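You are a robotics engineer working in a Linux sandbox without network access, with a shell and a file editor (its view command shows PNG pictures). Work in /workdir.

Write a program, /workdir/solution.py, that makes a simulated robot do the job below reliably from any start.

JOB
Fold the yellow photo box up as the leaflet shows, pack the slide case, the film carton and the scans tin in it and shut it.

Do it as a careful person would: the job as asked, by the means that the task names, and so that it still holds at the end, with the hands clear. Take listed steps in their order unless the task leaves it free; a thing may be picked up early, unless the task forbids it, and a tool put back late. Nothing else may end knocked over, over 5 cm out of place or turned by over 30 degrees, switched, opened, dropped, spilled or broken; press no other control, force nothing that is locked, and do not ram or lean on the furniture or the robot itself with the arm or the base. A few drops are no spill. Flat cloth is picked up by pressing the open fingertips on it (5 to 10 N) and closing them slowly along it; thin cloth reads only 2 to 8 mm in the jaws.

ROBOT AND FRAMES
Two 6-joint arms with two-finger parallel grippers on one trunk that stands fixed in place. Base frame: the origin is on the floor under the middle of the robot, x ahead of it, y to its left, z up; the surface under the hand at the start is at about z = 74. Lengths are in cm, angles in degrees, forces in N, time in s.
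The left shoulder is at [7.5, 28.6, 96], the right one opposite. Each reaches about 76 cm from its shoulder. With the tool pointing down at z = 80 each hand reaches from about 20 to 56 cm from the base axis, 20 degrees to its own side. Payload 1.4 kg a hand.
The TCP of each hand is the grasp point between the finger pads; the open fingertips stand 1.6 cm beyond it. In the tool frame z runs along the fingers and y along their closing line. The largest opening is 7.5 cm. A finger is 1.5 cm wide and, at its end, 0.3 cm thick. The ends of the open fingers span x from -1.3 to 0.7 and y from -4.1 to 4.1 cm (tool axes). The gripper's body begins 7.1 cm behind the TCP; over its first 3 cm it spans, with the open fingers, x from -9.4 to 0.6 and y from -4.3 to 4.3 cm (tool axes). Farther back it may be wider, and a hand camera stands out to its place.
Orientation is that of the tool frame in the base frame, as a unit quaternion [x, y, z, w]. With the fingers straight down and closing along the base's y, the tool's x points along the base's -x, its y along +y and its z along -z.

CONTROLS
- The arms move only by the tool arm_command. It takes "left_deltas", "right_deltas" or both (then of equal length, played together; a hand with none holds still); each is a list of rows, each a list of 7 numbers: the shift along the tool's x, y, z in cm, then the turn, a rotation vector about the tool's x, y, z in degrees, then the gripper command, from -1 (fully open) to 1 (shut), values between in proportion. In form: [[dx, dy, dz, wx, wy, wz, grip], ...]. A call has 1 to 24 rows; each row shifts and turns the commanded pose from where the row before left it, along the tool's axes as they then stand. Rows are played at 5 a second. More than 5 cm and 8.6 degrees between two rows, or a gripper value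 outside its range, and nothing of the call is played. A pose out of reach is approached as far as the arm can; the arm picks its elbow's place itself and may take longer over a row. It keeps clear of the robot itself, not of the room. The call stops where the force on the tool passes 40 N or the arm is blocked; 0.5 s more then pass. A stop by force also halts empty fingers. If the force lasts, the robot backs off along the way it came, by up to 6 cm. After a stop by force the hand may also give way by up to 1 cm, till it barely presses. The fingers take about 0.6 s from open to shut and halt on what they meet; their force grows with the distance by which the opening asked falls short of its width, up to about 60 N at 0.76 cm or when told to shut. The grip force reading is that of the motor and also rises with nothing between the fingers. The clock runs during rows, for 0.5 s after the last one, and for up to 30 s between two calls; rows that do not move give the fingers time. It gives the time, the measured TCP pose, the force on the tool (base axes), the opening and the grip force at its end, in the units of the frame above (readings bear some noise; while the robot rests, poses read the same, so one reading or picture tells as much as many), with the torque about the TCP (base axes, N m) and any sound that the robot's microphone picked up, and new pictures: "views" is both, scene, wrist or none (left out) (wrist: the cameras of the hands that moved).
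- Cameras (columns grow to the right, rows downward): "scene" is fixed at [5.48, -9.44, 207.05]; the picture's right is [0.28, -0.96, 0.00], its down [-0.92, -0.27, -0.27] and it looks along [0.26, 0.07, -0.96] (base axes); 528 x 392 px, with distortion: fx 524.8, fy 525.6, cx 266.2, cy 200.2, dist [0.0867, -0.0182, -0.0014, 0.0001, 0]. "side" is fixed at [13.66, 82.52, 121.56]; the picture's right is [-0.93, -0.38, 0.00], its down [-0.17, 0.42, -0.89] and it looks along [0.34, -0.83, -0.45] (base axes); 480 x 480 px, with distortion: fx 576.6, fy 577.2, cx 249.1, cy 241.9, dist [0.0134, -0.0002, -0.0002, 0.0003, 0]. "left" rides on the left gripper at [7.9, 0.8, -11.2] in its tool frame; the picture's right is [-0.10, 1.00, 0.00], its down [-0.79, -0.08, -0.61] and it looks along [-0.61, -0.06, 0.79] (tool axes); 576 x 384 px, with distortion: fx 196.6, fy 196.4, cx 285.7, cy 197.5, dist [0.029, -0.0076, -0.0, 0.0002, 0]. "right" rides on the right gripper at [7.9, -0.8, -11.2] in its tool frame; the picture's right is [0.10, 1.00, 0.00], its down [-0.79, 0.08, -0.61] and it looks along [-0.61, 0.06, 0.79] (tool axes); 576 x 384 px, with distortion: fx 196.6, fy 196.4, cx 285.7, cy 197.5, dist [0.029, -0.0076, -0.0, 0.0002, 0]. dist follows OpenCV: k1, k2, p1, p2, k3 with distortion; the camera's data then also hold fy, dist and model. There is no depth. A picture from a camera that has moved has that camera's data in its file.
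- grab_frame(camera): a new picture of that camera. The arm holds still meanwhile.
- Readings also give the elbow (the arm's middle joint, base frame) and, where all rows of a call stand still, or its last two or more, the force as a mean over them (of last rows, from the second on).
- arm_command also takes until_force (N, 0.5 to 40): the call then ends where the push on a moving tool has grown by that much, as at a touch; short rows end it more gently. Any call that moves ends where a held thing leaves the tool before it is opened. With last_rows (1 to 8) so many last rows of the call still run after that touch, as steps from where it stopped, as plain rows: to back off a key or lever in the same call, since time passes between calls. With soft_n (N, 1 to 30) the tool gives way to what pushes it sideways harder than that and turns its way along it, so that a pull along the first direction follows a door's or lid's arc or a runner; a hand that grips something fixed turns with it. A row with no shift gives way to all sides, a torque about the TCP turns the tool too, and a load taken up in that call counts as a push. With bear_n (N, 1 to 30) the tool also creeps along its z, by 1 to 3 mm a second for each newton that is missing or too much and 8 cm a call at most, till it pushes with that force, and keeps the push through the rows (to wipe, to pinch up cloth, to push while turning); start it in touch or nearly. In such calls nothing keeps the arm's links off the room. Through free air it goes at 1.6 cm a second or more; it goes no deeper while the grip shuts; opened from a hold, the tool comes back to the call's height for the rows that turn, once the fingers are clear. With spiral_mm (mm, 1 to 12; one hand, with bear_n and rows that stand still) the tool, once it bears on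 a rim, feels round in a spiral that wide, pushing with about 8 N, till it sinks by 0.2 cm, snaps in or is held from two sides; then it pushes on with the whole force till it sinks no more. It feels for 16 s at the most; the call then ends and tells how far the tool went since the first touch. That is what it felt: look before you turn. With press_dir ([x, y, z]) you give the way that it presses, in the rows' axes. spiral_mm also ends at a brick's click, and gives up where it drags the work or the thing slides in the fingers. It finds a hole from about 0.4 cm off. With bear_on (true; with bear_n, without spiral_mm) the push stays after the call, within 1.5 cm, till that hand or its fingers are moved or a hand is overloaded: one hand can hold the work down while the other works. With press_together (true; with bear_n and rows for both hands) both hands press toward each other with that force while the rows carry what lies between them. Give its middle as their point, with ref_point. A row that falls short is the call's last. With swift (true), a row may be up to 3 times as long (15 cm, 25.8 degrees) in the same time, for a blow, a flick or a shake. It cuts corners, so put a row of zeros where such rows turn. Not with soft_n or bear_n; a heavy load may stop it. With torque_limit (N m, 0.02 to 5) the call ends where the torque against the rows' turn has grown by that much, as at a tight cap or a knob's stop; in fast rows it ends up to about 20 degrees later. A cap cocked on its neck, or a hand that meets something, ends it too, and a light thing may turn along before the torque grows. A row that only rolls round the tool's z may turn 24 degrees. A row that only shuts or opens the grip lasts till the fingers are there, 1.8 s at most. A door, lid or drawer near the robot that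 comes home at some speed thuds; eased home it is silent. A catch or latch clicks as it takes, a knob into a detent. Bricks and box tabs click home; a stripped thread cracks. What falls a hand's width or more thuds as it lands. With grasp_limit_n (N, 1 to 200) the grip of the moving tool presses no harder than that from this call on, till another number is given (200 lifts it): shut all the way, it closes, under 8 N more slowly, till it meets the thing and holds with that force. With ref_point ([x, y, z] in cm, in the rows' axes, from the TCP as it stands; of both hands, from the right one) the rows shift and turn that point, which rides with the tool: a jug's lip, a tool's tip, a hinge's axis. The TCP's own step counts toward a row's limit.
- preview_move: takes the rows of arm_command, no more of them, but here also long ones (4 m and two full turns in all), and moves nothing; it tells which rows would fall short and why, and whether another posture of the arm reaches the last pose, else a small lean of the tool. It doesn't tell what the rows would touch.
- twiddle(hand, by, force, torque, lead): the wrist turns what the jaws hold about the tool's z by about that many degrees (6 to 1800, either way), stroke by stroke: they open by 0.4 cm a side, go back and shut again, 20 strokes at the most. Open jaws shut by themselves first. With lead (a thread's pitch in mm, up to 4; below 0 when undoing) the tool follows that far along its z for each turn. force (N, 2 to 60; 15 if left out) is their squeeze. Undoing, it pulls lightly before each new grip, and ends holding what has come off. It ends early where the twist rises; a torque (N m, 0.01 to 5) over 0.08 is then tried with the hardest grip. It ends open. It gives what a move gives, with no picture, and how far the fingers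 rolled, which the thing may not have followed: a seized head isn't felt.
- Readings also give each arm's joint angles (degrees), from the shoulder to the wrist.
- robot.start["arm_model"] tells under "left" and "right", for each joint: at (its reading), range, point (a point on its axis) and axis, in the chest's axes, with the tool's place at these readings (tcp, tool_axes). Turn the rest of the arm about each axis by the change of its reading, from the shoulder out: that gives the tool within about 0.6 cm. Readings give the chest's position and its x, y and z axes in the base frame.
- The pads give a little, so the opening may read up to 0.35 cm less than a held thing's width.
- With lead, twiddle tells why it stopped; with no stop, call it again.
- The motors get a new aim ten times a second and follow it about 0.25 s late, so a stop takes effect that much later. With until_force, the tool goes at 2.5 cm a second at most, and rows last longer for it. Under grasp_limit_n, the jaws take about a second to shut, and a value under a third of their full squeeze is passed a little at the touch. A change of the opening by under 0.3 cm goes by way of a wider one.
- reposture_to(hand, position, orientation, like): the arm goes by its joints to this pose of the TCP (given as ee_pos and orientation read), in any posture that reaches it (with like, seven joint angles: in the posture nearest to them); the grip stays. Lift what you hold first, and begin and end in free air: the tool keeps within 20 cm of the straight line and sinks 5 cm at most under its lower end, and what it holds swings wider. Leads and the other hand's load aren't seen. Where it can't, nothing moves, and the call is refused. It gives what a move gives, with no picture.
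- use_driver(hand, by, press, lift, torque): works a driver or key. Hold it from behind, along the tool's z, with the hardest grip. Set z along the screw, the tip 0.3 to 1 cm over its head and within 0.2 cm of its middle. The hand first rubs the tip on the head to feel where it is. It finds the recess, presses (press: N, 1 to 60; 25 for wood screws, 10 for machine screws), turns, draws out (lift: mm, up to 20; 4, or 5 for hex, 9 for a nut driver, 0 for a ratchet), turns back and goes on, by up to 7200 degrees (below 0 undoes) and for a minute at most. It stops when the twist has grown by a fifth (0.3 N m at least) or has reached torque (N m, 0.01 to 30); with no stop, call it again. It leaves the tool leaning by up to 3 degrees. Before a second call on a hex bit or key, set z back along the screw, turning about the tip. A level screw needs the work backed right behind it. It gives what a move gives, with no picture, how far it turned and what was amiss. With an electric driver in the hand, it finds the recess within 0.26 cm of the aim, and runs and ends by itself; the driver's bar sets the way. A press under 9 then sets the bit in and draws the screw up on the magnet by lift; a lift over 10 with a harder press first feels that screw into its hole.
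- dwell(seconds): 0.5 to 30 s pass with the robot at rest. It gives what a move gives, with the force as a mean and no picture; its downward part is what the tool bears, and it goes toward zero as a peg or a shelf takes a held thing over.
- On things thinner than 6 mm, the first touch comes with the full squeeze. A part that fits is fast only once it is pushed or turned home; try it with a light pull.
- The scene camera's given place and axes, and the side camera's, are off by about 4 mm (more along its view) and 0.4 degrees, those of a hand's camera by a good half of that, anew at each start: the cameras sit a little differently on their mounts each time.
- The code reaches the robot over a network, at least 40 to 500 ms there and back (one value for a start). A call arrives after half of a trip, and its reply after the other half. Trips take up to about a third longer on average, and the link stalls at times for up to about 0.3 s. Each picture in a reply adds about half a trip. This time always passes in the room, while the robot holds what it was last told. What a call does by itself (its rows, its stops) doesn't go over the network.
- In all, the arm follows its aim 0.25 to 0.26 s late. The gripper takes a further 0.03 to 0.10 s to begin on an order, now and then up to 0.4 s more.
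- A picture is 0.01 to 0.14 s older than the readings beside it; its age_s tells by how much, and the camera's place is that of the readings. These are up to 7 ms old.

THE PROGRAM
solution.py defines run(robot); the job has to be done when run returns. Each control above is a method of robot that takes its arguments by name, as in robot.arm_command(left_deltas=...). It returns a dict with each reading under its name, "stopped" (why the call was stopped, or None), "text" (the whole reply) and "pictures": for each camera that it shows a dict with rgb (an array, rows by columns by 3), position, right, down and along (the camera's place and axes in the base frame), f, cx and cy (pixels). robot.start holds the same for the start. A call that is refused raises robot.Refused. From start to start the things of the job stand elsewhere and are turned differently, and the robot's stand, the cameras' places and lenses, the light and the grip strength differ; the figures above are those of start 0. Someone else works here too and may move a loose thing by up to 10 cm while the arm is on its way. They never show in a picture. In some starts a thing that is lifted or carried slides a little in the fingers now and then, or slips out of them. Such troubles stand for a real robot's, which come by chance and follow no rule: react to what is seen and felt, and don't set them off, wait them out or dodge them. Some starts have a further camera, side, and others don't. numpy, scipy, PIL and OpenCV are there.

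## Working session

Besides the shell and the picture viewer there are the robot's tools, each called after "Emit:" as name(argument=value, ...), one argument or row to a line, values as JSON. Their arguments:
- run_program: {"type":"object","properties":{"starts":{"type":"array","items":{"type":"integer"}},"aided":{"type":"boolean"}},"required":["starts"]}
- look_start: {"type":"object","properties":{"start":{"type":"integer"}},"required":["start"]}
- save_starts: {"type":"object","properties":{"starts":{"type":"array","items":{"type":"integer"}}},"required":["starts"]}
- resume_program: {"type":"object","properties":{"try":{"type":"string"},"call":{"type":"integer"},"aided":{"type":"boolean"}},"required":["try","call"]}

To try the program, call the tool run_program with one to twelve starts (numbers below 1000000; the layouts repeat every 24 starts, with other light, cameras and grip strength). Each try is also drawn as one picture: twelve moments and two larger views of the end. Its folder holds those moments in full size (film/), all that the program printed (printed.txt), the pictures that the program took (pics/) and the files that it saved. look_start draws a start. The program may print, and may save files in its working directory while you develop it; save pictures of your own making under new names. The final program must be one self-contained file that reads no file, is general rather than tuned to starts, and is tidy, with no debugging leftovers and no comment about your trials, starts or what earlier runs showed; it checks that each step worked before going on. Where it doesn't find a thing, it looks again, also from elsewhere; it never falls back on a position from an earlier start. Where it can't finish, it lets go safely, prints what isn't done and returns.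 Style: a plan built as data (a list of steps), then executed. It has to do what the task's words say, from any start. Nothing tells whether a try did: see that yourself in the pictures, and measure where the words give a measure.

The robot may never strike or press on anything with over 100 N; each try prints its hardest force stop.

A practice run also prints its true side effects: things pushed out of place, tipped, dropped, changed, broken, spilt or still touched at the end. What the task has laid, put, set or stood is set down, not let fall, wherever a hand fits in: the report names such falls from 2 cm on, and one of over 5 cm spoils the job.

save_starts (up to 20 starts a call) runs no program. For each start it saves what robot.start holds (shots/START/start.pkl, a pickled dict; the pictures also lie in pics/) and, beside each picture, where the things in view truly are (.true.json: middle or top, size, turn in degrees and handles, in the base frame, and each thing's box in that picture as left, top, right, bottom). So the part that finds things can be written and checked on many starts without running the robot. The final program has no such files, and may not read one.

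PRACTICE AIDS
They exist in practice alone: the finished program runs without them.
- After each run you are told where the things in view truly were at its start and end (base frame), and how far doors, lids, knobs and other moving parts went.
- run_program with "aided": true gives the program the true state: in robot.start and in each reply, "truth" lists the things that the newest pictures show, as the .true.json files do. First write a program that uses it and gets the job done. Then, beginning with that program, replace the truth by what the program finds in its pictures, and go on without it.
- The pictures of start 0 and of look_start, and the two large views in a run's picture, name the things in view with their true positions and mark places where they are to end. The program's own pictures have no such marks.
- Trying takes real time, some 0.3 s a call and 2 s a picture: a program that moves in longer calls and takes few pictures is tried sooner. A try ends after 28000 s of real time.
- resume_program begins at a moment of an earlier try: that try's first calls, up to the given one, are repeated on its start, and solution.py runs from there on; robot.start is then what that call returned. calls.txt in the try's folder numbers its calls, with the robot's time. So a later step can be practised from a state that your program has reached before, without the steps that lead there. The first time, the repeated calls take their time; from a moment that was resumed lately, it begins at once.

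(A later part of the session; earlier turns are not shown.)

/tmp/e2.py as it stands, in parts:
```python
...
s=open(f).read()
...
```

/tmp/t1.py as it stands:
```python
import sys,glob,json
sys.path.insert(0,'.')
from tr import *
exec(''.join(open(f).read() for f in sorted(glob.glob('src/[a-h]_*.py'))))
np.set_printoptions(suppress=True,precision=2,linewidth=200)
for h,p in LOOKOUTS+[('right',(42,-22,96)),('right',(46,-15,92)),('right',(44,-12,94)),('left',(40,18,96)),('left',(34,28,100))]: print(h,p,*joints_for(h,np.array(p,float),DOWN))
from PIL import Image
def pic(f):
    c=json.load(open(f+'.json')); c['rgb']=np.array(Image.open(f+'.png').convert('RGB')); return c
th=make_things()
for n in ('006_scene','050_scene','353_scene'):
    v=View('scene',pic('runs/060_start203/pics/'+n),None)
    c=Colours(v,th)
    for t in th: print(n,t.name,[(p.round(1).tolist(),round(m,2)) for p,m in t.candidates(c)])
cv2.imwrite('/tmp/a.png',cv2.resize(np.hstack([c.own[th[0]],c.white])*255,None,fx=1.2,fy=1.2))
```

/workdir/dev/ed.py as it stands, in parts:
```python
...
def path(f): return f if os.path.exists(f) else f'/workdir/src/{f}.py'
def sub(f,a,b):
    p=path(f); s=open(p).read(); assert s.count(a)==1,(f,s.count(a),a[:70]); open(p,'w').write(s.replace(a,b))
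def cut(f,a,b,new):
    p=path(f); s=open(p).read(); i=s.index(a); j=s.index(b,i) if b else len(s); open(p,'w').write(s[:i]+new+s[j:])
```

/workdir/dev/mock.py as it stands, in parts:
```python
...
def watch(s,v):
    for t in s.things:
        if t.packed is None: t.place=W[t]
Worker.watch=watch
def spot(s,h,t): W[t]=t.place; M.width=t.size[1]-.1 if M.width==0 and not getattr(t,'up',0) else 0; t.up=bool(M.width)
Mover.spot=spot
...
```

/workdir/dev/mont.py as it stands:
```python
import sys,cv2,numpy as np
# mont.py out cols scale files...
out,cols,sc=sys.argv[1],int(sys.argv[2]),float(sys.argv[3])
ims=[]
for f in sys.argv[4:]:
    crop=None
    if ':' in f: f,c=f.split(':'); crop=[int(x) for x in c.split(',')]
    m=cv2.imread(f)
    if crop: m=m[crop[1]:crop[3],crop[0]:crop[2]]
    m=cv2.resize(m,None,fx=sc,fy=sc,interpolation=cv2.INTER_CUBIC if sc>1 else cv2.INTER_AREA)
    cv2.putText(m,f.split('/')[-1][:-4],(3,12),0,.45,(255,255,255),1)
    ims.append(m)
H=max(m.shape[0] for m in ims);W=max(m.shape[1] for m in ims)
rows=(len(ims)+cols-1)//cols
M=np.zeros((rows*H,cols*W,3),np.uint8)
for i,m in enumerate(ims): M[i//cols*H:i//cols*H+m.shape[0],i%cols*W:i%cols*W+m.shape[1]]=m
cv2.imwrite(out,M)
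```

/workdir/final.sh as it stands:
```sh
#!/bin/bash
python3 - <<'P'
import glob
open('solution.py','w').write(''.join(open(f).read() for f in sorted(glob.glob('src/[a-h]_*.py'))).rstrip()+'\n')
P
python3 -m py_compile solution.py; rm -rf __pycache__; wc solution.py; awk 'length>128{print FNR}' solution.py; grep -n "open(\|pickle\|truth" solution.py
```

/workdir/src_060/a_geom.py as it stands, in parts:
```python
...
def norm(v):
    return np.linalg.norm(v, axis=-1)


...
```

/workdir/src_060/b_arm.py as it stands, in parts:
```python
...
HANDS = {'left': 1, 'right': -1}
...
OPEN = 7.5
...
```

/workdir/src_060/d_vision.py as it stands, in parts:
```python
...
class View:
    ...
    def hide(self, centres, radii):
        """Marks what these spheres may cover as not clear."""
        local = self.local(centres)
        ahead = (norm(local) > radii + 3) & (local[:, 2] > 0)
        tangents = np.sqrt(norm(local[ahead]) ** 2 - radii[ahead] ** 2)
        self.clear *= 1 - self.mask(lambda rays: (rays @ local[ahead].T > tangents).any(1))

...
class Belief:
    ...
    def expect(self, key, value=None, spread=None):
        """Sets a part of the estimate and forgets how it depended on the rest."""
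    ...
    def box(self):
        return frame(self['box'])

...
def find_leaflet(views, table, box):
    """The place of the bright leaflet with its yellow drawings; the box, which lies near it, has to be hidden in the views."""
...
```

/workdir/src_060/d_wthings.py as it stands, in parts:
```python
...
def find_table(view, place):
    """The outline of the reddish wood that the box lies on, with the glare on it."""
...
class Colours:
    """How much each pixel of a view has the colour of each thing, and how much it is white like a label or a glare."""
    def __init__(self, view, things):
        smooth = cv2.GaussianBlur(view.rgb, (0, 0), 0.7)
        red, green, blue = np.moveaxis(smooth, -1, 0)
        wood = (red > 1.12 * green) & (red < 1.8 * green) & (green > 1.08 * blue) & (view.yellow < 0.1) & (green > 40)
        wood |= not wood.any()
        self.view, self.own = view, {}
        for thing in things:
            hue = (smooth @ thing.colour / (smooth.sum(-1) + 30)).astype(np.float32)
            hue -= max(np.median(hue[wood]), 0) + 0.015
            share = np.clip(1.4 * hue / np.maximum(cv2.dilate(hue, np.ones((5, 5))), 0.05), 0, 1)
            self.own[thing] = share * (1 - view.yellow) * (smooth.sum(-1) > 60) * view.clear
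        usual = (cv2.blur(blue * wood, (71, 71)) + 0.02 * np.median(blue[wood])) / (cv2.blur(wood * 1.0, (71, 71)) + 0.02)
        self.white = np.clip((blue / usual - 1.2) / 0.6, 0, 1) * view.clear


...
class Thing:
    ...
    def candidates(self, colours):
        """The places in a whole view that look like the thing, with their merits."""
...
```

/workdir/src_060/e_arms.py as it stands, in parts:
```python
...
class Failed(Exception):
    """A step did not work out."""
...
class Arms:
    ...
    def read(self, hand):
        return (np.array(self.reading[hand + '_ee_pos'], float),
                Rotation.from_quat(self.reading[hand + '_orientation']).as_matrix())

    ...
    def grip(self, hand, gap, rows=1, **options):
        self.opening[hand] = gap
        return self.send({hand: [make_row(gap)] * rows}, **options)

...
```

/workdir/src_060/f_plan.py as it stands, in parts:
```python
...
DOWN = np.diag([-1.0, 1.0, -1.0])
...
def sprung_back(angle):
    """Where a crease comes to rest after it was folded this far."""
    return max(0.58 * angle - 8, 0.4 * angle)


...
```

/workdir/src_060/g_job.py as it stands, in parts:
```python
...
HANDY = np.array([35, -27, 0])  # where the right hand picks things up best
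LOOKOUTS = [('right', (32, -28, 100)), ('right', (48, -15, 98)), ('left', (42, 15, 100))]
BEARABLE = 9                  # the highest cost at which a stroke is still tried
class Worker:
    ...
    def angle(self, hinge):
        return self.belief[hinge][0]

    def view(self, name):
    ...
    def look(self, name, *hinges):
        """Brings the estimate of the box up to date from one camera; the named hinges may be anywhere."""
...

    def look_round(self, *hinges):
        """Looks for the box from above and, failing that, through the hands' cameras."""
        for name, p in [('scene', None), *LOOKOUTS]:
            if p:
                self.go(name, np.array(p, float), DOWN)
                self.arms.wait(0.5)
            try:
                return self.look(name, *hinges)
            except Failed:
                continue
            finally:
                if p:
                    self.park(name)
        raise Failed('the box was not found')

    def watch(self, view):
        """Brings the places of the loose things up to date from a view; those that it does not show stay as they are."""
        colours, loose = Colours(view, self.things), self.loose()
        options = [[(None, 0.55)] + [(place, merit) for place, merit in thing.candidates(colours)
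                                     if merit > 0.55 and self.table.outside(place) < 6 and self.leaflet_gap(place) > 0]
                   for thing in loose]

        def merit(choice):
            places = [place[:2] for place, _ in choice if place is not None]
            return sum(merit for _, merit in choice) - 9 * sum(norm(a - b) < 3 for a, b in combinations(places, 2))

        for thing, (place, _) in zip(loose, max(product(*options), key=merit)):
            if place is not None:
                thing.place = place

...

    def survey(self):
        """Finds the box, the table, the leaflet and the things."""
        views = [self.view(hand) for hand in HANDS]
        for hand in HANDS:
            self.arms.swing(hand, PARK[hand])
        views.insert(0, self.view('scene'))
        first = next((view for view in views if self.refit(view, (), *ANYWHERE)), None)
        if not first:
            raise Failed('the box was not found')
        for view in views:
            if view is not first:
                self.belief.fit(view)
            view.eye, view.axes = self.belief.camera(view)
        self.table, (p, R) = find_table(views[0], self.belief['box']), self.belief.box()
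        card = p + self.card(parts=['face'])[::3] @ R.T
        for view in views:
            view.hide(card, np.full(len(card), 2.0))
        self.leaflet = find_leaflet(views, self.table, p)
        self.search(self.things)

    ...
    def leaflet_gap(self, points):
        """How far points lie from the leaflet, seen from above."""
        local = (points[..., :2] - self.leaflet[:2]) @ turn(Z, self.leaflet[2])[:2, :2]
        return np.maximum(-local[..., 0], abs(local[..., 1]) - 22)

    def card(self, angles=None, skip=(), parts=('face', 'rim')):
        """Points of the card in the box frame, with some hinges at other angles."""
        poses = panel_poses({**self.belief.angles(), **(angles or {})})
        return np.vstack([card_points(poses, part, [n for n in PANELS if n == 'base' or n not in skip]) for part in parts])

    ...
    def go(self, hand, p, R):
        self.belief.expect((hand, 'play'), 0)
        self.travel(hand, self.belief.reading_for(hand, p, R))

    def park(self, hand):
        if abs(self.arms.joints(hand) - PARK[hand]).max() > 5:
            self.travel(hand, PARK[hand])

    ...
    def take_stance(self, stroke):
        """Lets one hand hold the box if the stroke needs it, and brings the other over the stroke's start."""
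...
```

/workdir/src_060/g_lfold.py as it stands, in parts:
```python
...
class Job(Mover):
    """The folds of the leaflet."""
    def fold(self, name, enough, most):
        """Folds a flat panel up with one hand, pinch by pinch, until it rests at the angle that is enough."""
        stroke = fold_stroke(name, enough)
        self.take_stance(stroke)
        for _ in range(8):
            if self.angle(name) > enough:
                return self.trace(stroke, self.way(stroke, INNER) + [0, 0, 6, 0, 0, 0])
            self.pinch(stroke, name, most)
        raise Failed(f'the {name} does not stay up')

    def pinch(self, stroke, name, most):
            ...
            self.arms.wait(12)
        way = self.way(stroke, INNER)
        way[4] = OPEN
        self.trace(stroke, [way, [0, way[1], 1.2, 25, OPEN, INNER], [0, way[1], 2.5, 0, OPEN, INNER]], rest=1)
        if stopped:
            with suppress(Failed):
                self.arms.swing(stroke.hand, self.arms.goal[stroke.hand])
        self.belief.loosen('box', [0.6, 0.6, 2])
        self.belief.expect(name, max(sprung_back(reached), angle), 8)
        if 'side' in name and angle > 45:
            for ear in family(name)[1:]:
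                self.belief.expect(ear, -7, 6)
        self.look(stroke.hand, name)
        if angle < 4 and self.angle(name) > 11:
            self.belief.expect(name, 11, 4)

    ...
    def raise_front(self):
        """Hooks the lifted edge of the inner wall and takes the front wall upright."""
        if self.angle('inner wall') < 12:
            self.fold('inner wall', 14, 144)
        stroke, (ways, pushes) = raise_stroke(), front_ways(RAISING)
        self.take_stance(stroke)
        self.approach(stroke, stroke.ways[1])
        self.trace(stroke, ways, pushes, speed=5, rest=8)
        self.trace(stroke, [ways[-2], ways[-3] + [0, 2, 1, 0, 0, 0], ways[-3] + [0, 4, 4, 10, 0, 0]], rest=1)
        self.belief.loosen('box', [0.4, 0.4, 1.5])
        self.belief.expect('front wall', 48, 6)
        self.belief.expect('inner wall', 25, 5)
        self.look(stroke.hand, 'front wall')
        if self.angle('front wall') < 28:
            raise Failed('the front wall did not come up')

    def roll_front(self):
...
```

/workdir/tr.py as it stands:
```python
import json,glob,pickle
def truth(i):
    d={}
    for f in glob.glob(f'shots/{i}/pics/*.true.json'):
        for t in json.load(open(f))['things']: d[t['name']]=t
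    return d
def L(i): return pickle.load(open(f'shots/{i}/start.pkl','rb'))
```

```bash
cd /workdir; cat > /tmp/p1.py <<'E'
import sys
sys.path.insert(0,'dev'); from ed import sub,cut
sub('src/d_wthings.py',"""        self.white = np.clip((blue / usual - 1.2)""","""        if view.name == 'scene':   # a glare on the table is much wider than a thing
            usual = np.clip(cv2.medianBlur(blue.astype(np.uint8), 71), usual, 1.5 * usual)
        self.white = np.clip((blue / usual - 1.2)""")
sub('src/g_job.py',"LOOKOUTS = [('right', (32, -28, 100)), ('right', (48, -15, 98)), ('left', (42, 15, 100))]",
 "LOOKOUTS = [('right', (32, -28, 100)), ('right', (42, -17, 94)), ('left', (40, 18, 95))]")
cut('src/g_job.py',"    def look_round(self","    def watch(self",'''    def peer(self, hand, p):
        """Takes a hand to a lookout and opens it, so that its camera sees between the fingers."""
        self.go(hand, np.array(p, float), DOWN)
        self.arms.grip(hand, OPEN, rows=4)

    def look_round(self, *hinges):
        """Looks for the box from above and, failing that, through the hands' cameras."""
        for name, p in [('scene', None), *LOOKOUTS]:
            with suppress(Failed):
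                if p:
                    self.peer(name, p)
                return self.look(name, *hinges)
            if p:
                self.park(name)
        raise Failed('the box was not found')

''')
sub('src/g_job.py','''"""Brings the places of the loose things up to date from a view; those that it does not show stay as they are."""''',
 '''"""Brings the places of the loose things up to date from a view; gives those that it shows."""''')
cut('src/g_job.py',"        for thing, (place, _) in zip(loose, max(product","    def survey(self",'''        seen = {thing: place for thing, (place, _) in zip(loose, max(product(*options), key=merit)) if place is not None}
        for thing, place in seen.items():
            thing.place = place
        return set(seen)

    def search(self, things):
        """Looks for things from above and then through the hands' cameras; a hidden one counts as lying where it last did."""
        for hand in HANDS:
            self.park(hand)
        missing = set(things) - self.watch(self.view('scene'))
        for hand, p in LOOKOUTS:
            if missing:
                with suppress(Failed):
                    self.peer(hand, p)
                    missing -= self.watch(self.view(hand))
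                self.park(hand)
        for thing in things:
            if thing.place is None:
                raise Failed(f'the {thing.name} was not found')

''')
sub('src/g_lfold.py',"""        self.take_stance(stroke)
        for _ in range(8):""","""        self.take_stance(stroke)
        if self.angle(name) > 4:
            self.look(stroke.hand, name)
        for _ in range(8):""")
sub('src/g_lfold.py',"self.belief.expect(name, max(sprung_back(reached), angle), 8)","self.belief.expect(name, max(sprung_back(reached), angle) if angle > 4 else 11, 8)")
sub('src/g_lfold.py',"""        if self.angle('front wall') < 28:
            raise Failed('the front wall did not come up')""","""        if self.angle('front wall') < 28:
            self.belief.expect('inner wall', 0, 12)
            raise Failed('the front wall did not come up')""")
E
python3 /tmp/p1.py; cat dev/ed.py; python3 /tmp/t1.py 2>&1 | grep -v "^right\|^left" ; (python3 /tmp/t2.py 0 > /tmp/o0 & python3 /tmp/t2.py 1 > /tmp/o1; wait); cat /tmp/o0 /tmp/o1; sed -n 60,100p dev/mock.py
```

```text
import os
def path(f): return f if os.path.exists(f) else f'/workdir/src/{f}.py'
def sub(f,a,b):
    p=path(f); s=open(p).read(); assert s.count(a)==1,(f,s.count(a),a[:70]); open(p,'w').write(s.replace(a,b))
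def cut(f,a,b,new):
    p=path(f); s=open(p).read(); i=s.index(a); j=s.index(b,i) if b else len(s); open(p,'w').write(s[:i]+new+s[j:])
[ WARN:0@2.285] global loadsave.cpp:1063 imwrite_ Unsupported depth image for selected encoder is fallbacked to CV_8U.
006_scene slide case [([32.4, -28.3, 33.8], np.float64(-1.22)), ([67.1, -18.3, -73.1], np.float64(0.95))]
006_scene film carton [([33.2, -28.1, 60.5], np.float64(1.2)), ([67.2, -18.5, -63.3], np.float64(0.41))]
006_scene scans tin [([33.0, -29.0, 0.0], np.float64(-2.13)), ([47.9, -24.0, 0.0], np.float64(1.17)), ([67.3, -18.9, 0.0], np.float64(0.28))]
050_scene slide case [([32.4, -28.4, 33.8], np.float64(-1.21)), ([67.2, -18.3, -73.1], np.float64(0.96))]
050_scene film carton [([33.2, -28.1, 60.5], np.float64(1.2)), ([67.2, -18.5, -63.3], np.float64(0.41))]
050_scene scans tin [([33.0, -29.0, 0.0], np.float64(-2.13)), ([47.9, -24.0, 0.0], np.float64(1.17)), ([67.3, -18.8, 0.0], np.float64(0.26))]
353_scene slide case [([32.4, -28.4, 33.8], np.float64(-1.22)), ([67.1, -18.3, -73.1], np.float64(0.95))]
353_scene film carton [([33.2, -28.0, 60.5], np.float64(1.2)), ([67.2, -18.5, -63.3], np.float64(0.41))]
353_scene scans tin [([32.8, -28.7, 0.0], np.float64(-2.16)), ([47.9, -24.0, 0.0], np.float64(1.17)), ([67.3, -18.9, 0.0], np.float64(0.27))]
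83
8 slide case false 0.67 [ 74.84   7.54 -90.  ] true 0.89
8 film carton false 0.58 [ 71.31 -15.42  49.22] true 1.05
16 film carton false 0.65 [ 61.66  26.71 -84.38] true 1.17
20 film carton false 0.57 [ 31.95 -21.51 -39.38] true 1.1
22 film carton false 0.64 [ 49.86  22.94 -70.31] true 1.22
1002 film carton false 0.68 [ 44.67 -16.17 -14.06] true 1.22
1002 scans tin false 0.62 [ 45.11 -16.9    0.  ] true 1.12
1010 slide case false 0.67 [64.8  13.84 60.47] true 0.35
1010 scans tin false 0.7 [ 30.49 -10.38   0.  ] true 0.77
1018 film carton false 0.6 [69.53 -6.1  80.16] true 1.21
1018 scans tin false 0.58 [69.05 -7.54  0.  ] true 1.08
1036 slide case false 0.6 [84.   27.37 22.5 ] true 1.24
1036 film carton false 0.55 [ 81.22   4.25 -91.41] true 1.17
1150 slide case low -1
film carton 30 [0.95, 1.03, 1.17] rms [0.59, 0.49, 1.59]
scans tin 25 [0.77, 0.85, 1.12] rms [0.6, 0.52, 0.0]
slide case 22 [-1.0, 0.89, 1.18] rms [0.6, 0.5, 0.86]
83
11 slide case false 0.66 [ 70.8   -5.12 -87.19] true 1.05
13 slide case false 0.56 [57.42  7.32 14.06] true -1
17 film carton false 0.6 [ 33.96 -21.07 -45.  ] true -1
21 slide case false 0.56 [61.78 35.41 21.09] true -1
1013 slide case false 0.67 [71.09 18.31 11.25] true 1.18
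1021 slide case false 0.6 [57.74 -5.31  5.62] true 0.28
1023 film carton false 0.63 [ 53.32 -30.56  15.47] true 0.96
1033 slide case false 0.62 [ 67.55   3.12 -87.19] true 0.9
1035 film carton false 0.57 [ 85.26  -1.63 -85.78] true 1.04
1039 slide case false 0.67 [ 70.2   14.24 -81.56] true 1.21
1043 slide case low 0.7
1043 slide case false 0.57 [71.39 31.29 12.66] true 0.7
1047 slide case low 0.6
1093 slide case false 0.69 [ 55.19   7.5  -99.84] true -1
1165 slide case false 0.64 [ 56.14   8.31 -98.44] true -1
slide case 22 [0.6, 0.7, 1.1] rms [0.5, 0.51, 0.6]
film carton 27 [0.81, 0.97, 1.16] rms [0.53, 0.52, 1.49]
scans tin 18 [0.88, 0.91, 1.12] rms [0.62, 0.53, 0.0]
Belief.decide=decide
def wrap(K,n,pre=None,post=None):
    f=getattr(K,n)
    def g(s,*a,**k):
        t=time.time()
        if pre: pre(s,*a)
        r=f(s,*a,**k)
        if post: post(s,r,time.time()-t,*a)
        return r
    setattr(K,n,g)
wrap(Mover,'find_place',post=lambda s,r,t,steps:say(f'<{steps[0].words}> place',f1(r),f'{t:.0f}s'))
wrap(Mover,'carry',post=lambda s,r,t,p:say('c' if norm(p-s.belief['box'])<.1 else 'c'+f1(s.belief['box'])))
def dr(s,spots,way,what):
    say('DRAG',what if what=='box' else what.name[:5],f1(way))
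    if what!='box': W[what]=W[what]+way
wrap(Mover,'drag',pre=dr)
wrap(Mover,'plan_transfer',post=lambda s,r,t,th,tg,c,fl:say(('P' if fl else 'A')+th.name[:2]+str(r[0])[0]+(f1(r[2][:2]) if r[0] and not fl else '')+({4.8:'',8.8:'' if fl else 'm',12:'h',20:'H',None:''}[r[3]])))
LAST=[]
def _fi(s,*a): Exception.__init__(s,*a); LAST.append(a[0])
Failed.__init__=_fi
wrap(Worker,'recover',pre=lambda s:say('RECOVER',LAST[-1:]))
if V: wrap(Worker,'within_reach',post=lambda s,r,t,k:say('   cost %.1f'%r[0],r[1],f'{t:.1f}s'))
def rl(s,steps):
    k=steps[0].stroke
    if V: say('reloc',steps[0].words,f1(s.belief['box']),s.consider(k,s.belief.box(),s.things)[0],[s.consider(k,s.belief.box(),[u for u in s.things if u is not t])[0] for t in s.things],s.supported(k,s.belief['box']),*[f1(t.place) for t in s.things],s.holding)
wrap(Mover,'relocate',pre=rl)
co=carry_out
def carry_out(job,steps):
    if V: say('==',steps[0].words,M.s['time_s'])
    co(job,steps)
t0=time.time()
try: run(M); print(f'calls {M.n} sim {M.s["time_s"]:.0f} cpu {time.time()-t0:.0f}')
except Exception: print(''.join(traceback.format_exc().splitlines(True)[-9:]))
```

```bash
cd /workdir; cat > /tmp/t3.py <<'E'
import sys,glob,json
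sys.path.insert(0,'.')
from tr import *
src=''.join(open(f).read() for f in sorted(glob.glob('src/[a-h]_*.py')))
exec(src)
np.set_printoptions(suppress=True,precision=1,linewidth=200)
class M:
    def __init__(s,st): s.start=st
    def grab_frame(s,camera): return s.start
for i in map(int,sys.argv[1:]):
    st=L(i); T=truth(i); j=Job(M(st)); views=[j.view(n) for n in ('scene','left','right')]
    b=T['yellow photo box']; j.belief.expect('box',[*b['centre'][:2],b['yaw']],[.1]*3)
    j.table=find_table(views[0],j.belief['box']); p,R=j.belief.box(); card=p+j.card(parts=['face'])[::3]@R.T
    for v in views: v.hide(card,np.full(len(card),2.0))
    j.leaflet=find_leaflet(views,j.table,p); v=j.view('scene'); c=Colours(v,j.things)
    out=[]
    for th in j.things:
        tp=np.array(T[th.name]['centre'][:2]) if th.name in T else np.zeros(2)
        for pl,m in th.candidates(c):
            if m>.5: out.append(f"{th.name[:2]}{'T' if norm(pl[:2]-tp)<3 else 'F'} {m:.2f} gap {j.leaflet_gap(pl):.1f}")
    print(i,j.leaflet,'; '.join(out),flush=True)
E
(python3 /tmp/t3.py 13 21 1093 1165 1021 > /tmp/o0 & python3 /tmp/t3.py 1010 8 11 1039 1150 > /tmp/o1; wait); cat /tmp/o0 /tmp/o1
```

```text
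13 [51.7 10.3  6.2] slF 0.61 gap -5.4
21 [56.3 18.3 -1.8] slF 0.56 gap -4.8; fiT 1.19 gap 22.5; scT 1.12 gap 21.2
1093 [53.   9.7  8. ] slF 0.67 gap -1.9; fiT 1.14 gap 26.5
1165 [53.3  9.7  9.8] slF 0.64 gap -2.5; fiT 1.14 gap 26.7
1021 [52.7 10.3  8. ] slF 0.63 gap -2.8; fiT 1.21 gap 26.3
1010 [61.7 16.3 -8.9] slF 0.65 gap -3.5; scF 0.62 gap 26.6; scT 0.77 gap 33.4
8 [73.3 25.  -0.9] slF 0.67 gap -1.8; slT 0.89 gap 18.5; fiT 1.05 gap 13.1; fiF 0.58 gap 18.4; scT 1.11 gap 33.3
11 [68.  11.   2.7] slF 0.66 gap -2.0; slT 1.05 gap 7.5; fiF 0.52 gap 7.4; scT 1.17 gap 20.7
1039 [65.3 31.7  7.1] slT 1.21 gap 22.7; slF 0.67 gap -2.7; fiF 0.53 gap 22.2; fiT 1.17 gap 9.9; scT 0.99 gap 36.3
1150 [32.  45.  41.8] fiT 1.23 gap 30.2; scT 1.15 gap 32.0
```

```bash
cd /workdir; python3 dev/mont.py /tmp/a.png 3 0.9 shots/1150/pics/*_scene.png shots/1150/pics/*_left.png shots/1150/pics/*_right.png; python3 -c "
from tr import *
for k,v in truth(1150).items():
    if 'photo box ' not in k: print(k,v['centre'],v['yaw'])"
```

```text
yellow photo box [26.2, 20.7, 74.1] 33.0
slide case [50.1, 24.0, 75.1] -63.0
film carton [57.9, -2.0, 75.9] 86.0
scans tin [35.5, -7.1, 74.9] 84.0
```

View /tmp/a.png

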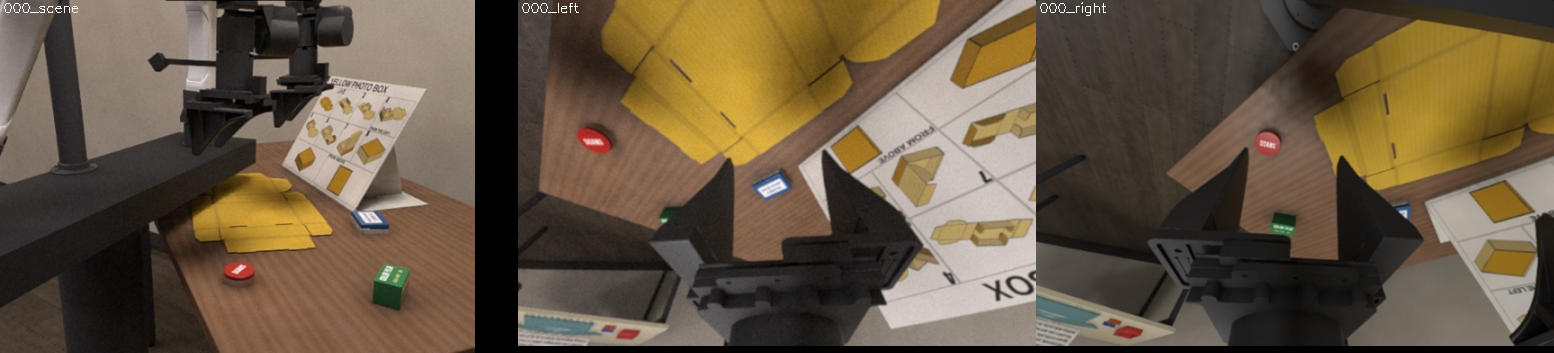

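```bash
cd /workdir; python3 - <<'E'
import sys
sys.path.insert(0,'dev'); from ed import sub,cut
sub('src/g_job.py',"self.leaflet_gap(place) > 0]","self.leaflet_gap(place) > 1]")
sub('dev/mock.py',"""        if t.packed is None: t.place=W[t]
""","""        if t.packed is None: t.place=W[t]
    return set(s.things)
""")
E
W=330 dev/mockall.sh 8 11; ./final.sh; ./mk.sh "VERB=True"
```

```text
#8 [47 21 12] <left side up [49 10 25] Afir[38 -26] Ascr[48 -30] c <right front ear in [43 0 -15] 4s c <left wing up [52 0 15] c <back wall up [43 4 -10] c PslN AslN DRAG slide [-8 -3 0] Aslr[48 -18] Pslr Pfir Pscr OK calls 471 sim 947 cpu 18 

#11 [48 17 -1] <right side up [44 16 0] DRAG box [-3 -1 0] c[44 16 -1] <left side up [44 6 15] 6s c <right front ear in [37 6 -5] 5s c <left wing up [38 14 -20] c <back wall up [37 6 0] c PslN AslN DRAG slide [-8 -3 0] Aslr[40 -16] Pslr Pfir Pscr OK calls 460 sim 919 cpu 25 

  2412  15600 124469 solution.py
```

Emit:
run_program(
  starts=[200,203,212,213,214,215,216,217,218,219,220,221],
  aided=true,
)

```text
start 200: the program ran to its end; ended at 1504 s after 703 calls; force stops 2, the hardest at 64 N; side effects: none; picture: runs/061_start200/film.png
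truly, at the start (base frame, cm): yellow photo box middle [46.7, 20.6, 74.1], turned 12.0 degrees; slide case middle [71.5, -15.4, 75.1], turned -121.0 degrees; yellow photo box inside top [46.7, 20.7, 74.3], turned 12.0 degrees; film carton middle [61.6, -9.8, 75.9], turned -130.0 degrees; scans tin middle [39.9, -4.8, 74.9], turned -42.0 degrees; yellow photo box left side middle [35.7, 18.2, 74.1], turned to 0.0 degrees (shut 90.0, open 0.0); yellow photo box left front ear middle [37.9, 8.2, 74.1], turned to -0.0 degrees (shut 90.0, open 0.0); yellow photo box left back ear middle [33.5, 28.2, 74.1], turned to 0.0 degrees (shut 90.0, open 0.0); yellow photo box front wall middle [48.9, 10.5, 74.1], turned to -0.0 degrees (shut 90.0, open 0.0); yellow photo box wall top middle [49.5, 7.5, 74.1], turned to -0.0 degrees (shut 90.0, open 0.0); yellow photo box back wall middle [44.6, 30.7, 74.1], turned to -0.0 degrees (shut 90.0, open 0.0); yellow photo box inner wall middle [50.2, 4.7, 74.1], turned to -0.0 degrees (shut 90.0, open 0.0); yellow photo box left lid wing middle [32.5, 38.4, 74.1], turned to 0.0 degrees (shut 90.0, open 0.0); yellow photo box right side middle [57.8, 22.9, 74.1], turned to -0.0 degrees (shut 90.0, open 0.0); yellow photo box right front ear middle [60.0, 12.9, 74.1], turned to -0.0 degrees (shut 90.0, open 0.0); yellow photo box lid middle [42.5, 40.2, 74.1], turned to 0.0 degrees (shut 90.0, open 0.0)
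truly, at the end (base frame, cm): yellow photo box middle [43.2, 3.8, 74.1], turned -8.0 degrees; slide case middle [39.8, 4.5, 75.4], turned -98.0 degrees; yellow photo box inside top [43.3, 4.0, 74.3], turned -8.0 degrees; film carton middle [47.3, 6.5, 76.2], turned -8.0 degrees; scans tin middle [46.7, 1.0, 75.2], turned 70.0 degrees; yellow photo box left back ear middle [38.6, 11.8, 76.8], turned to 92.0 degrees (shut 90.0, open 0.0); yellow photo box back wall middle [44.4, 11.4, 76.8], turned to 89.1 degrees (shut 90.0, open 0.0); yellow photo box left lid wing middle [35.2, 5.3, 77.1], turned to 91.6 degrees (shut 90.0, open 0.0); yellow photo box left side middle [34.7, 5.1, 76.8], turned to 89.7 degrees (shut 90.0, open 0.0)
truly, parts that move: yellow photo box left side turns from 90 (shut) to 0 (open) degrees: 0 at the start, 0 to 138.8 on the way, 89.7 at the end; yellow photo box left front ear turns from 90 (shut) to 0 (open) degrees: -0 at the start, -8.4 to 171.7 on the way, 89.6 at the end; yellow photo box left back ear turns from 90 (shut) to 0 (open) degrees: 0 at the start, -8.4 to 168.8 on the way, 92 at the end; yellow photo box front wall turns from 90 (shut) to 0 (open) degrees: -0 at the start, -0.4 to 90.6 on the way, 89.5 at the end; yellow photo box wall top turns from 90 (shut) to 0 (open) degrees: -0 at the start, -1 to 81.9 on the way, 81.3 at the end; yellow photo box back wall turns from 90 (shut) to 0 (open) degrees: -0 at the start, -0.8 to 90.6 on the way, 89.1 at the end; yellow photo box inner wall turns from 90 (shut) to 0 (open) degrees: -0 at the start, -0.1 to 123.7 on the way, 97.8 at the end; yellow photo box left lid wing turns from 90 (shut) to 0 (open) degrees: 0 at the start, 0 to 158.2 on the way, 91.6 at the end
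The box is folded, packed and shut.

start 203: the program ran to its end; ended at 1209 s after 686 calls; force stops 1, the hardest at 40 N; side effects: none; picture: runs/061_start203/film.png
truly, at the start (base frame, cm): yellow photo box middle [47.8, 16.6, 74.1], turned -1.0 degrees; slide case middle [68.3, -18.2, 75.1], turned 107.0 degrees; yellow photo box inside top [47.8, 16.7, 74.3], turned -1.0 degrees; film carton middle [34.5, -28.1, 75.9], turned -120.0 degrees; scans tin middle [49.2, -24.0, 74.9], turned -55.0 degrees; yellow photo box left front ear middle [36.4, 6.4, 74.1], turned to -0.0 degrees (shut 90.0, open 0.0); yellow photo box left side middle [36.5, 16.7, 74.1], turned to -0.0 degrees (shut 90.0, open 0.0); yellow photo box front wall middle [47.7, 6.2, 74.1], turned to -0.0 degrees (shut 90.0, open 0.0); yellow photo box wall top middle [47.7, 3.2, 74.1], turned to -0.0 degrees (shut 90.0, open 0.0); yellow photo box inner wall middle [47.7, 0.3, 74.1], turned to -0.0 degrees (shut 90.0, open 0.0); yellow photo box left back ear middle [36.6, 26.9, 74.1], turned to 0.0 degrees (shut 90.0, open 0.0); yellow photo box back wall middle [47.9, 26.9, 74.1], turned to -0.0 degrees (shut 90.0, open 0.0); yellow photo box right front ear middle [59.0, 6.2, 74.1], turned to -0.0 degrees (shut 90.0, open 0.0); yellow photo box right side middle [59.1, 16.5, 74.1], turned to -0.0 degrees (shut 90.0, open 0.0); yellow photo box left lid wing middle [37.8, 37.1, 74.1], turned to 0.0 degrees (shut 90.0, open 0.0); yellow photo box right back ear middle [59.2, 26.7, 74.1], turned to 0.0 degrees (shut 90.0, open 0.0)
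truly, at the end (base frame, cm): yellow photo box middle [37.0, 6.4, 74.1], turned 8.0 degrees; slide case middle [33.4, 6.0, 75.4], turned -82.0 degrees; yellow photo box inside top [36.9, 6.6, 74.3], turned 8.0 degrees; film carton middle [40.0, 10.4, 76.2], turned -172.0 degrees; scans tin middle [41.0, 4.2, 75.2], turned -18.0 degrees; yellow photo box left back ear middle [30.2, 12.8, 76.8], turned to 89.7 degrees (shut 90.0, open 0.0); yellow photo box back wall middle [35.8, 14.1, 76.8], turned to 87.8 degrees (shut 90.0, open 0.0); yellow photo box right back ear middle [41.6, 14.5, 76.8], turned to 89.6 degrees (shut 90.0, open 0.0); yellow photo box lid middle [36.9, 7.1, 79.1], turned to 94.8 degrees (shut 90.0, open 0.0); yellow photo box left lid wing middle [28.8, 5.7, 77.1], turned to 91.9 degrees (shut 90.0, open 0.0); yellow photo box left side middle [28.4, 5.1, 76.8], turned to 89.7 degrees (shut 90.0, open 0.0); yellow photo box right lid wing middle [44.8, 8.0, 77.1], turned to 95.1 degrees (shut 90.0, open 0.0); yellow photo box right side middle [45.5, 7.6, 76.8], turned to 89.7 degrees (shut 90.0, open 0.0)
truly, parts that move: yellow photo box left front ear turns from 90 (shut) to 0 (open) degrees: -0 at the start, -2.2 to 171.6 on the way, 89.6 at the end; yellow photo box left side turns from 90 (shut) to 0 (open) degrees: -0 at the start, -0 to 135.8 on the way, 89.7 at the end; yellow photo box front wall turns from 90 (shut) to 0 (open) degrees: -0 at the start, -0.3 to 91.9 on the way, 89.6 at the end; yellow photo box wall top turns from 90 (shut) to 0 (open) degrees: -0 at the start, -0.8 to 80.1 on the way, 79.2 at the end; yellow photo box inner wall turns from 90 (shut) to 0 (open) degrees: -0 at the start, -0.1 to 118.2 on the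 way, 99.9 at the end; yellow photo box left back ear turns from 90 (shut) to 0 (open) degrees: 0 at the start, -2.2 to 166.3 on the way, 89.7 at the end; yellow photo box back wall turns from 90 (shut) to 0 (open) degrees: -0 at the start, -0.8 to 90.5 on the way, 87.8 at the end; yellow photo box right front ear turns from 90 (shut) to 0 (open) degrees: -0 at the start, -3.6 to 172 on the way, 89.6 at the end
The box is folded, packed and shut.

start 212: the program ran to its end; ended at 992 s after 507 calls; force stops 2, the hardest at 45 N; side effects: none; picture: runs/061_start212/film.png
truly, at the start (base frame, cm): yellow photo box middle [27.5, 11.8, 74.1], turned 0.0 degrees; slide case middle [32.0, -23.7, 75.1], turned -46.0 degrees; yellow photo box inside top [27.5, 12.0, 74.3], turned 0.0 degrees; film carton middle [47.7, 2.4, 75.9], turned 19.0 degrees; scans tin middle [51.7, -17.2, 74.9], turned 168.0 degrees; yellow photo box right side middle [38.8, 11.8, 74.1], turned to -0.0 degrees (shut 90.0, open 0.0); yellow photo box front wall middle [27.5, 1.5, 74.1], turned to -0.0 degrees (shut 90.0, open 0.0); yellow photo box right front ear middle [38.8, 1.6, 74.1], turned to -0.0 degrees (shut 90.0, open 0.0); yellow photo box back wall middle [27.5, 22.2, 74.1], turned to -0.0 degrees (shut 90.0, open 0.0); yellow photo box wall top middle [27.5, -1.5, 74.1], turned to -0.0 degrees (shut 90.0, open 0.0); yellow photo box right back ear middle [38.8, 22.1, 74.1], turned to 0.0 degrees (shut 90.0, open 0.0); yellow photo box inner wall middle [27.5, -4.4, 74.1], turned to -0.0 degrees (shut 90.0, open 0.0); yellow photo box left side middle [16.2, 11.8, 74.1], turned to -0.0 degrees (shut 90.0, open 0.0); yellow photo box left front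 ear middle [16.2, 1.6, 74.1], turned to -0.0 degrees (shut 90.0, open 0.0); yellow photo box left back ear middle [16.2, 22.1, 74.1], turned to 0.0 degrees (shut 90.0, open 0.0); yellow photo box lid middle [27.5, 32.0, 74.1], turned to 0.0 degrees (shut 90.0, open 0.0)
truly, at the end (base frame, cm): yellow photo box middle [35.6, 6.9, 74.1], turned 7.0 degrees; slide case middle [31.7, 7.0, 75.4], turned 98.0 degrees; yellow photo box inside top [35.5, 7.1, 74.3], turned 7.0 degrees; film carton middle [38.4, 10.7, 76.2], turned 6.0 degrees; scans tin middle [39.5, 4.6, 75.2], turned -125.0 degrees; yellow photo box left back ear middle [29.0, 13.4, 76.8], turned to 91.3 degrees (shut 90.0, open 0.0); yellow photo box back wall middle [34.7, 14.6, 76.8], turned to 87.9 degrees (shut 90.0, open 0.0); yellow photo box right back ear middle [40.4, 14.9, 76.8], turned to 89.5 degrees (shut 90.0, open 0.0); yellow photo box lid middle [35.5, 7.6, 79.1], turned to 94.6 degrees (shut 90.0, open 0.0); yellow photo box left lid wing middle [27.4, 6.4, 77.1], turned to 91.9 degrees (shut 90.0, open 0.0); yellow photo box left side middle [27.0, 5.9, 76.8], turned to 89.8 degrees (shut 90.0, open 0.0); yellow photo box right lid wing middle [43.5, 8.3, 77.1], turned to 95.5 degrees (shut 90.0, open 0.0); yellow photo box right side middle [44.2, 7.9, 76.8], turned to 89.7 degrees (shut 90.0, open 0.0)
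truly, parts that move: yellow photo box right side turns from 90 (shut) to 0 (open) degrees: -0 at the start, -0 to 144.6 on the way, 89.7 at the end; yellow photo box front wall turns from 90 (shut) to 0 (open) degrees: -0 at the start, -0.4 to 90.6 on the way, 89.6 at the end; yellow photo box right front ear turns from 90 (shut) to 0 (open) degrees: -0 at the start, -23.2 to 169.5 on the way, 89.6 at the end; yellow photo box back wall turns from 90 (shut) to 0 (open) degrees: -0 at the start, -1.3 to 90.5 on the way, 87.9 at the end; yellow photo box wall top turns from 90 (shut) to 0 (open) degrees: -0 at the start, -0.8 to 81.2 on the way, 80 at the end; yellow photo box right back ear turns from 90 (shut) to 0 (open) degrees: 0 at the start, -23.2 to 158.8 on the way, 89.5 at the end; yellow photo box inner wall turns from 90 (shut) to 0 (open) degrees: -0 at the start, -0 to 133.9 on the way, 99.1 at the end; yellow photo box left side turns from 90 (shut) to 0 (open) degrees: -0 at the start, -0 to 136.9 on the way, 89.8 at the end
The box is folded, packed and shut.

start 213: the program ran to its end; ended at 1036 s after 477 calls; force stops 2, the hardest at 41 N; side effects: none; picture: runs/061_start213/film.png
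truly, at the start (base frame, cm): yellow photo box middle [35.6, 9.2, 74.1], turned 19.0 degrees; slide case middle [28.1, -32.3, 75.1], turned -27.0 degrees; yellow photo box inside top [35.5, 9.4, 74.3], turned 19.0 degrees; film carton middle [49.0, -25.3, 75.9], turned -38.0 degrees; scans tin middle [33.6, -20.2, 74.9], turned 90.0 degrees; yellow photo box left side middle [24.9, 5.6, 74.1], turned to -0.0 degrees (shut 90.0, open 0.0); yellow photo box back wall middle [32.2, 19.0, 74.1], turned to -0.0 degrees (shut 90.0, open 0.0); yellow photo box front wall middle [38.9, -0.5, 74.1], turned to -0.0 degrees (shut 90.0, open 0.0); yellow photo box left back ear middle [21.6, 15.3, 74.1], turned to 0.0 degrees (shut 90.0, open 0.0); yellow photo box left front ear middle [28.2, -4.1, 74.1], turned to -0.0 degrees (shut 90.0, open 0.0); yellow photo box wall top middle [39.9, -3.3, 74.1], turned to -0.0 degrees (shut 90.0, open 0.0); yellow photo box right side middle [46.3, 12.9, 74.1], turned to -0.0 degrees (shut 90.0, open 0.0); yellow photo box inner wall middle [40.9, -6.1, 74.1], turned to -0.0 degrees (shut 90.0, open 0.0); yellow photo box right back ear middle [43.0, 22.6, 74.1], turned to 0.0 degrees (shut 90.0, open 0.0); yellow photo box right front ear middle [49.6, 3.2, 74.1], turned to -0.0 degrees (shut 90.0, open 0.0); yellow photo box lid middle [29.1, 28.3, 74.1], turned to 0.0 degrees (shut 90.0, open 0.0)
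truly, at the end (base frame, cm): yellow photo box middle [36.7, 8.4, 74.1], turned 7.0 degrees; slide case middle [33.8, 8.1, 75.4], turned 97.0 degrees; yellow photo box inside top [36.7, 8.5, 74.3], turned 7.0 degrees; film carton middle [40.0, 12.2, 76.2], turned 7.0 degrees; scans tin middle [40.8, 6.3, 75.2], turned 127.0 degrees; yellow photo box left back ear middle [30.2, 14.9, 76.8], turned to 92.5 degrees (shut 90.0, open 0.0); yellow photo box back wall middle [35.8, 16.1, 76.8], turned to 88.4 degrees (shut 90.0, open 0.0); yellow photo box right back ear middle [41.6, 16.3, 76.8], turned to 89.5 degrees (shut 90.0, open 0.0); yellow photo box lid middle [36.6, 9.0, 79.1], turned to 94.2 degrees (shut 90.0, open 0.0); yellow photo box left lid wing middle [28.5, 7.9, 77.1], turned to 91.4 degrees (shut 90.0, open 0.0); yellow photo box left side middle [28.1, 7.4, 76.8], turned to 89.8 degrees (shut 90.0, open 0.0); yellow photo box right lid wing middle [44.6, 9.7, 77.1], turned to 96.1 degrees (shut 90.0, open 0.0); yellow photo box right side middle [45.3, 9.4, 76.8], turned to 89.6 degrees (shut 90.0, open 0.0)
truly, parts that move: yellow photo box left side turns from 90 (shut) to 0 (open) degrees: -0 at the start, -0 to 148.2 on the way, 89.8 at the end; yellow photo box back wall turns from 90 (shut) to 0 (open) degrees: -0 at the start, -1.2 to 90.6 on the way, 88.4 at the end; yellow photo box front wall turns from 90 (shut) to 0 (open) degrees: -0 at the start, -0.4 to 90.6 on the way, 89.6 at the end; yellow photo box left back ear turns from 90 (shut) to 0 (open) degrees: 0 at the start, -33.8 to 171 on the way, 92.5 at the end; yellow photo box left front ear turns from 90 (shut) to 0 (open) degrees: -0 at the start, -33.9 to 172 on the way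, 89.6 at the end; yellow photo box wall top turns from 90 (shut) to 0 (open) degrees: -0 at the start, -0.6 to 80.3 on the way, 78.5 at the end; yellow photo box right side turns from 90 (shut) to 0 (open) degrees: -0 at the start, -0 to 144.4 on the way, 89.6 at the end; yellow photo box inner wall turns from 90 (shut) to 0 (open) degrees: -0 at the start, -0 to 128.6 on the way, 100.6 at the end
The box is folded, packed and shut.

start 214: the program ran to its end; ended at 1107 s after 551 calls; force stops 1, the hardest at 41 N; side effects: none; picture: runs/061_start214/film.png
truly, at the start (base frame, cm): yellow photo box middle [26.2, 20.7, 74.1], turned 33.0 degrees; slide case middle [50.1, 24.0, 75.1], turned -63.0 degrees; yellow photo box inside top [26.2, 20.8, 74.3], turned 33.0 degrees; film carton middle [57.9, -2.0, 75.9], turned 86.0 degrees; scans tin middle [35.5, -7.1, 74.9], turned 84.0 degrees; yellow photo box right side middle [35.7, 26.8, 74.1], turned to -0.0 degrees (shut 90.0, open 0.0); yellow photo box right front ear middle [41.3, 18.2, 74.1], turned to -0.0 degrees (shut 90.0, open 0.0); yellow photo box front wall middle [31.9, 12.0, 74.1], turned to -0.0 degrees (shut 90.0, open 0.0); yellow photo box right back ear middle [30.2, 35.4, 74.1], turned to 0.0 degrees (shut 90.0, open 0.0); yellow photo box back wall middle [20.6, 29.3, 74.1], turned to -0.0 degrees (shut 90.0, open 0.0); yellow photo box left front ear middle [22.3, 5.9, 74.1], turned to -0.0 degrees (shut 90.0, open 0.0); yellow photo box wall top middle [33.5, 9.5, 74.1], turned to -0.0 degrees (shut 90.0, open 0.0); yellow photo box inner wall middle [35.1, 7.0, 74.1], turned to -0.0 degrees (shut 90.0, open 0.0); yellow photo box left side middle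 [16.7, 14.5, 74.1], turned to -0.0 degrees (shut 90.0, open 0.0); yellow photo box left back ear middle [11.2, 23.1, 74.1], turned to 0.0 degrees (shut 90.0, open 0.0); yellow photo box right lid wing middle [23.7, 43.4, 74.1], turned to 0.0 degrees (shut 90.0, open 0.0)
truly, at the end (base frame, cm): yellow photo box middle [32.6, 6.4, 74.1], turned 5.0 degrees; slide case middle [29.1, 6.5, 75.4], turned -85.0 degrees; yellow photo box inside top [32.5, 6.6, 74.3], turned 5.0 degrees; film carton middle [35.7, 10.2, 76.2], turned 3.0 degrees; scans tin middle [36.7, 4.2, 75.2], turned 179.0 degrees; leaflet middle [38.5, 52.1, 87.3], turned -48.0 degrees; yellow photo box back wall middle [31.9, 14.1, 76.8], turned to 88.3 degrees (shut 90.0, open 0.0); yellow photo box left back ear middle [26.2, 13.2, 76.8], turned to 89.5 degrees (shut 90.0, open 0.0); yellow photo box right back ear middle [37.6, 14.2, 76.8], turned to 89.5 degrees (shut 90.0, open 0.0); yellow photo box lid middle [32.5, 7.1, 79.1], turned to 94.3 degrees (shut 90.0, open 0.0); yellow photo box left lid wing middle [24.4, 6.1, 77.1], turned to 91.7 degrees (shut 90.0, open 0.0); yellow photo box left side middle [23.9, 5.7, 76.8], turned to 89.7 degrees (shut 90.0, open 0.0); yellow photo box right lid wing middle [40.5, 7.5, 77.1], turned to 95.7 degrees (shut 90.0, open 0.0); yellow photo box right side middle [41.2, 7.2, 76.8], turned to 89.7 degrees (shut 90.0, open 0.0)
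truly, parts that move: yellow photo box right side turns from 90 (shut) to 0 (open) degrees: -0 at the start, -0 to 146.8 on the way, 89.7 at the end; yellow photo box right front ear turns from 90 (shut) to 0 (open) degrees: -0 at the start, -27.9 to 169.7 on the way, 89.6 at the end; yellow photo box front wall turns from 90 (shut) to 0 (open) degrees: -0 at the start, -0.3 to 90.6 on the way, 89.6 at the end; yellow photo box right back ear turns from 90 (shut) to 0 (open) degrees: 0 at the start, -27.9 to 159.5 on the way, 89.5 at the end; yellow photo box back wall turns from 90 (shut) to 0 (open) degrees: -0 at the start, -1 to 90.6 on the way, 88.3 at the end; yellow photo box left front ear turns from 90 (shut) to 0 (open) degrees: -0 at the start, -14.5 to 172 on the way, 89.6 at the end; yellow photo box wall top turns from 90 (shut) to 0 (open) degrees: -0 at the start, -0.8 to 81.2 on the way, 79.8 at the end; yellow photo box inner wall turns from 90 (shut) to 0 (open) degrees: -0 at the start, -0 to 126.2 on the way, 99.3 at the end
The box is folded, packed and shut.

start 215: the program ran to its end; ended at 967 s after 528 calls; force stops 2, the hardest at 46 N; side effects: none; picture: runs/061_start215/film.png
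truly, at the start (base frame, cm): yellow photo box middle [32.5, -0.8, 74.1], turned 14.0 degrees; slide case middle [56.9, -18.8, 75.1], turned -174.0 degrees; yellow photo box inside top [32.5, -0.6, 74.3], turned 14.0 degrees; film carton middle [47.0, -29.1, 75.9], turned 121.0 degrees; scans tin middle [26.2, -26.0, 74.9], turned 128.0 degrees; yellow photo box inner wall middle [36.4, -16.6, 74.1], turned to -0.0 degrees (shut 90.0, open 0.0); yellow photo box wall top middle [35.7, -13.7, 74.1], turned to -0.0 degrees (shut 90.0, open 0.0); yellow photo box left side middle [21.5, -3.5, 74.1], turned to -0.0 degrees (shut 90.0, open 0.0); yellow photo box left front ear middle [24.0, -13.4, 74.1], turned to -0.0 degrees (shut 90.0, open 0.0); yellow photo box back wall middle [30.1, 9.2, 74.1], turned to -0.0 degrees (shut 90.0, open 0.0); yellow photo box left back ear middle [19.1, 6.5, 74.1], turned to 0.0 degrees (shut 90.0, open 0.0); yellow photo box front wall middle [35.0, -10.8, 74.1], turned to -0.0 degrees (shut 90.0, open 0.0); yellow photo box right side middle [43.5, 1.9, 74.1], turned to -0.0 degrees (shut 90.0, open 0.0); yellow photo box lid middle [27.7, 18.8, 74.1], turned to 0.0 degrees (shut 90.0, open 0.0); yellow photo box right back ear middle [41.0, 11.9, 74.1], turned to 0.0 degrees (shut 90.0, open 0.0); yellow photo box left lid wing middle [17.7, 16.6, 74.1], turned to 0.0 degrees (shut 90.0, open 0.0)
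truly, at the end (base frame, cm): yellow photo box middle [35.9, 8.3, 74.1], turned 13.0 degrees; slide case middle [32.4, 7.7, 75.4], turned -77.0 degrees; yellow photo box inside top [35.9, 8.5, 74.3], turned 13.0 degrees; film carton middle [38.4, 12.6, 76.2], turned -167.0 degrees; scans tin middle [40.2, 6.9, 75.2], turned 140.0 degrees; yellow photo box back wall middle [34.2, 15.9, 76.8], turned to 88.3 degrees (shut 90.0, open 0.0); yellow photo box left back ear middle [28.7, 14.1, 76.8], turned to 92.4 degrees (shut 90.0, open 0.0); yellow photo box right back ear middle [39.9, 16.8, 76.8], turned to 89.5 degrees (shut 90.0, open 0.0); yellow photo box lid middle [35.8, 9.0, 79.1], turned to 94.3 degrees (shut 90.0, open 0.0); yellow photo box left lid wing middle [27.9, 6.9, 77.1], turned to 91.8 degrees (shut 90.0, open 0.0); yellow photo box left side middle [27.5, 6.4, 76.8], turned to 89.8 degrees (shut 90.0, open 0.0); yellow photo box right lid wing middle [43.8, 10.6, 77.1], turned to 91.4 degrees (shut 90.0, open 0.0); yellow photo box right side middle [44.4, 10.3, 76.8], turned to 89.7 degrees (shut 90.0, open 0.0)
truly, parts that move: yellow photo box inner wall turns from 90 (shut) to 0 (open) degrees: -0 at the start, -0 to 106.8 on the way, 91.5 at the end; yellow photo box wall top turns from 90 (shut) to 0 (open) degrees: -0 at the start, -0.5 to 96.4 on the way, 87.7 at the end; yellow photo box left side turns from 90 (shut) to 0 (open) degrees: -0 at the start, -0 to 140.2 on the way, 89.8 at the end; yellow photo box left front ear turns from 90 (shut) to 0 (open) degrees: -0 at the start, -9.3 to 172 on the way, 89.6 at the end; yellow photo box back wall turns from 90 (shut) to 0 (open) degrees: -0 at the start, -1.2 to 90.6 on the way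, 88.3 at the end; yellow photo box left back ear turns from 90 (shut) to 0 (open) degrees: 0 at the start, -9.4 to 168.9 on the way, 92.4 at the end; yellow photo box front wall turns from 90 (shut) to 0 (open) degrees: -0 at the start, -0.2 to 92.6 on the way, 89.5 at the end; yellow photo box right side turns from 90 (shut) to 0 (open) degrees: -0 at the start, -0 to 145.5 on the way, 89.7 at the end
The box is folded, packed and shut.

start 216: the program ran to its end; ended at 1275 s after 595 calls; force stops 0; side effects: none; picture: runs/061_start216/film.png
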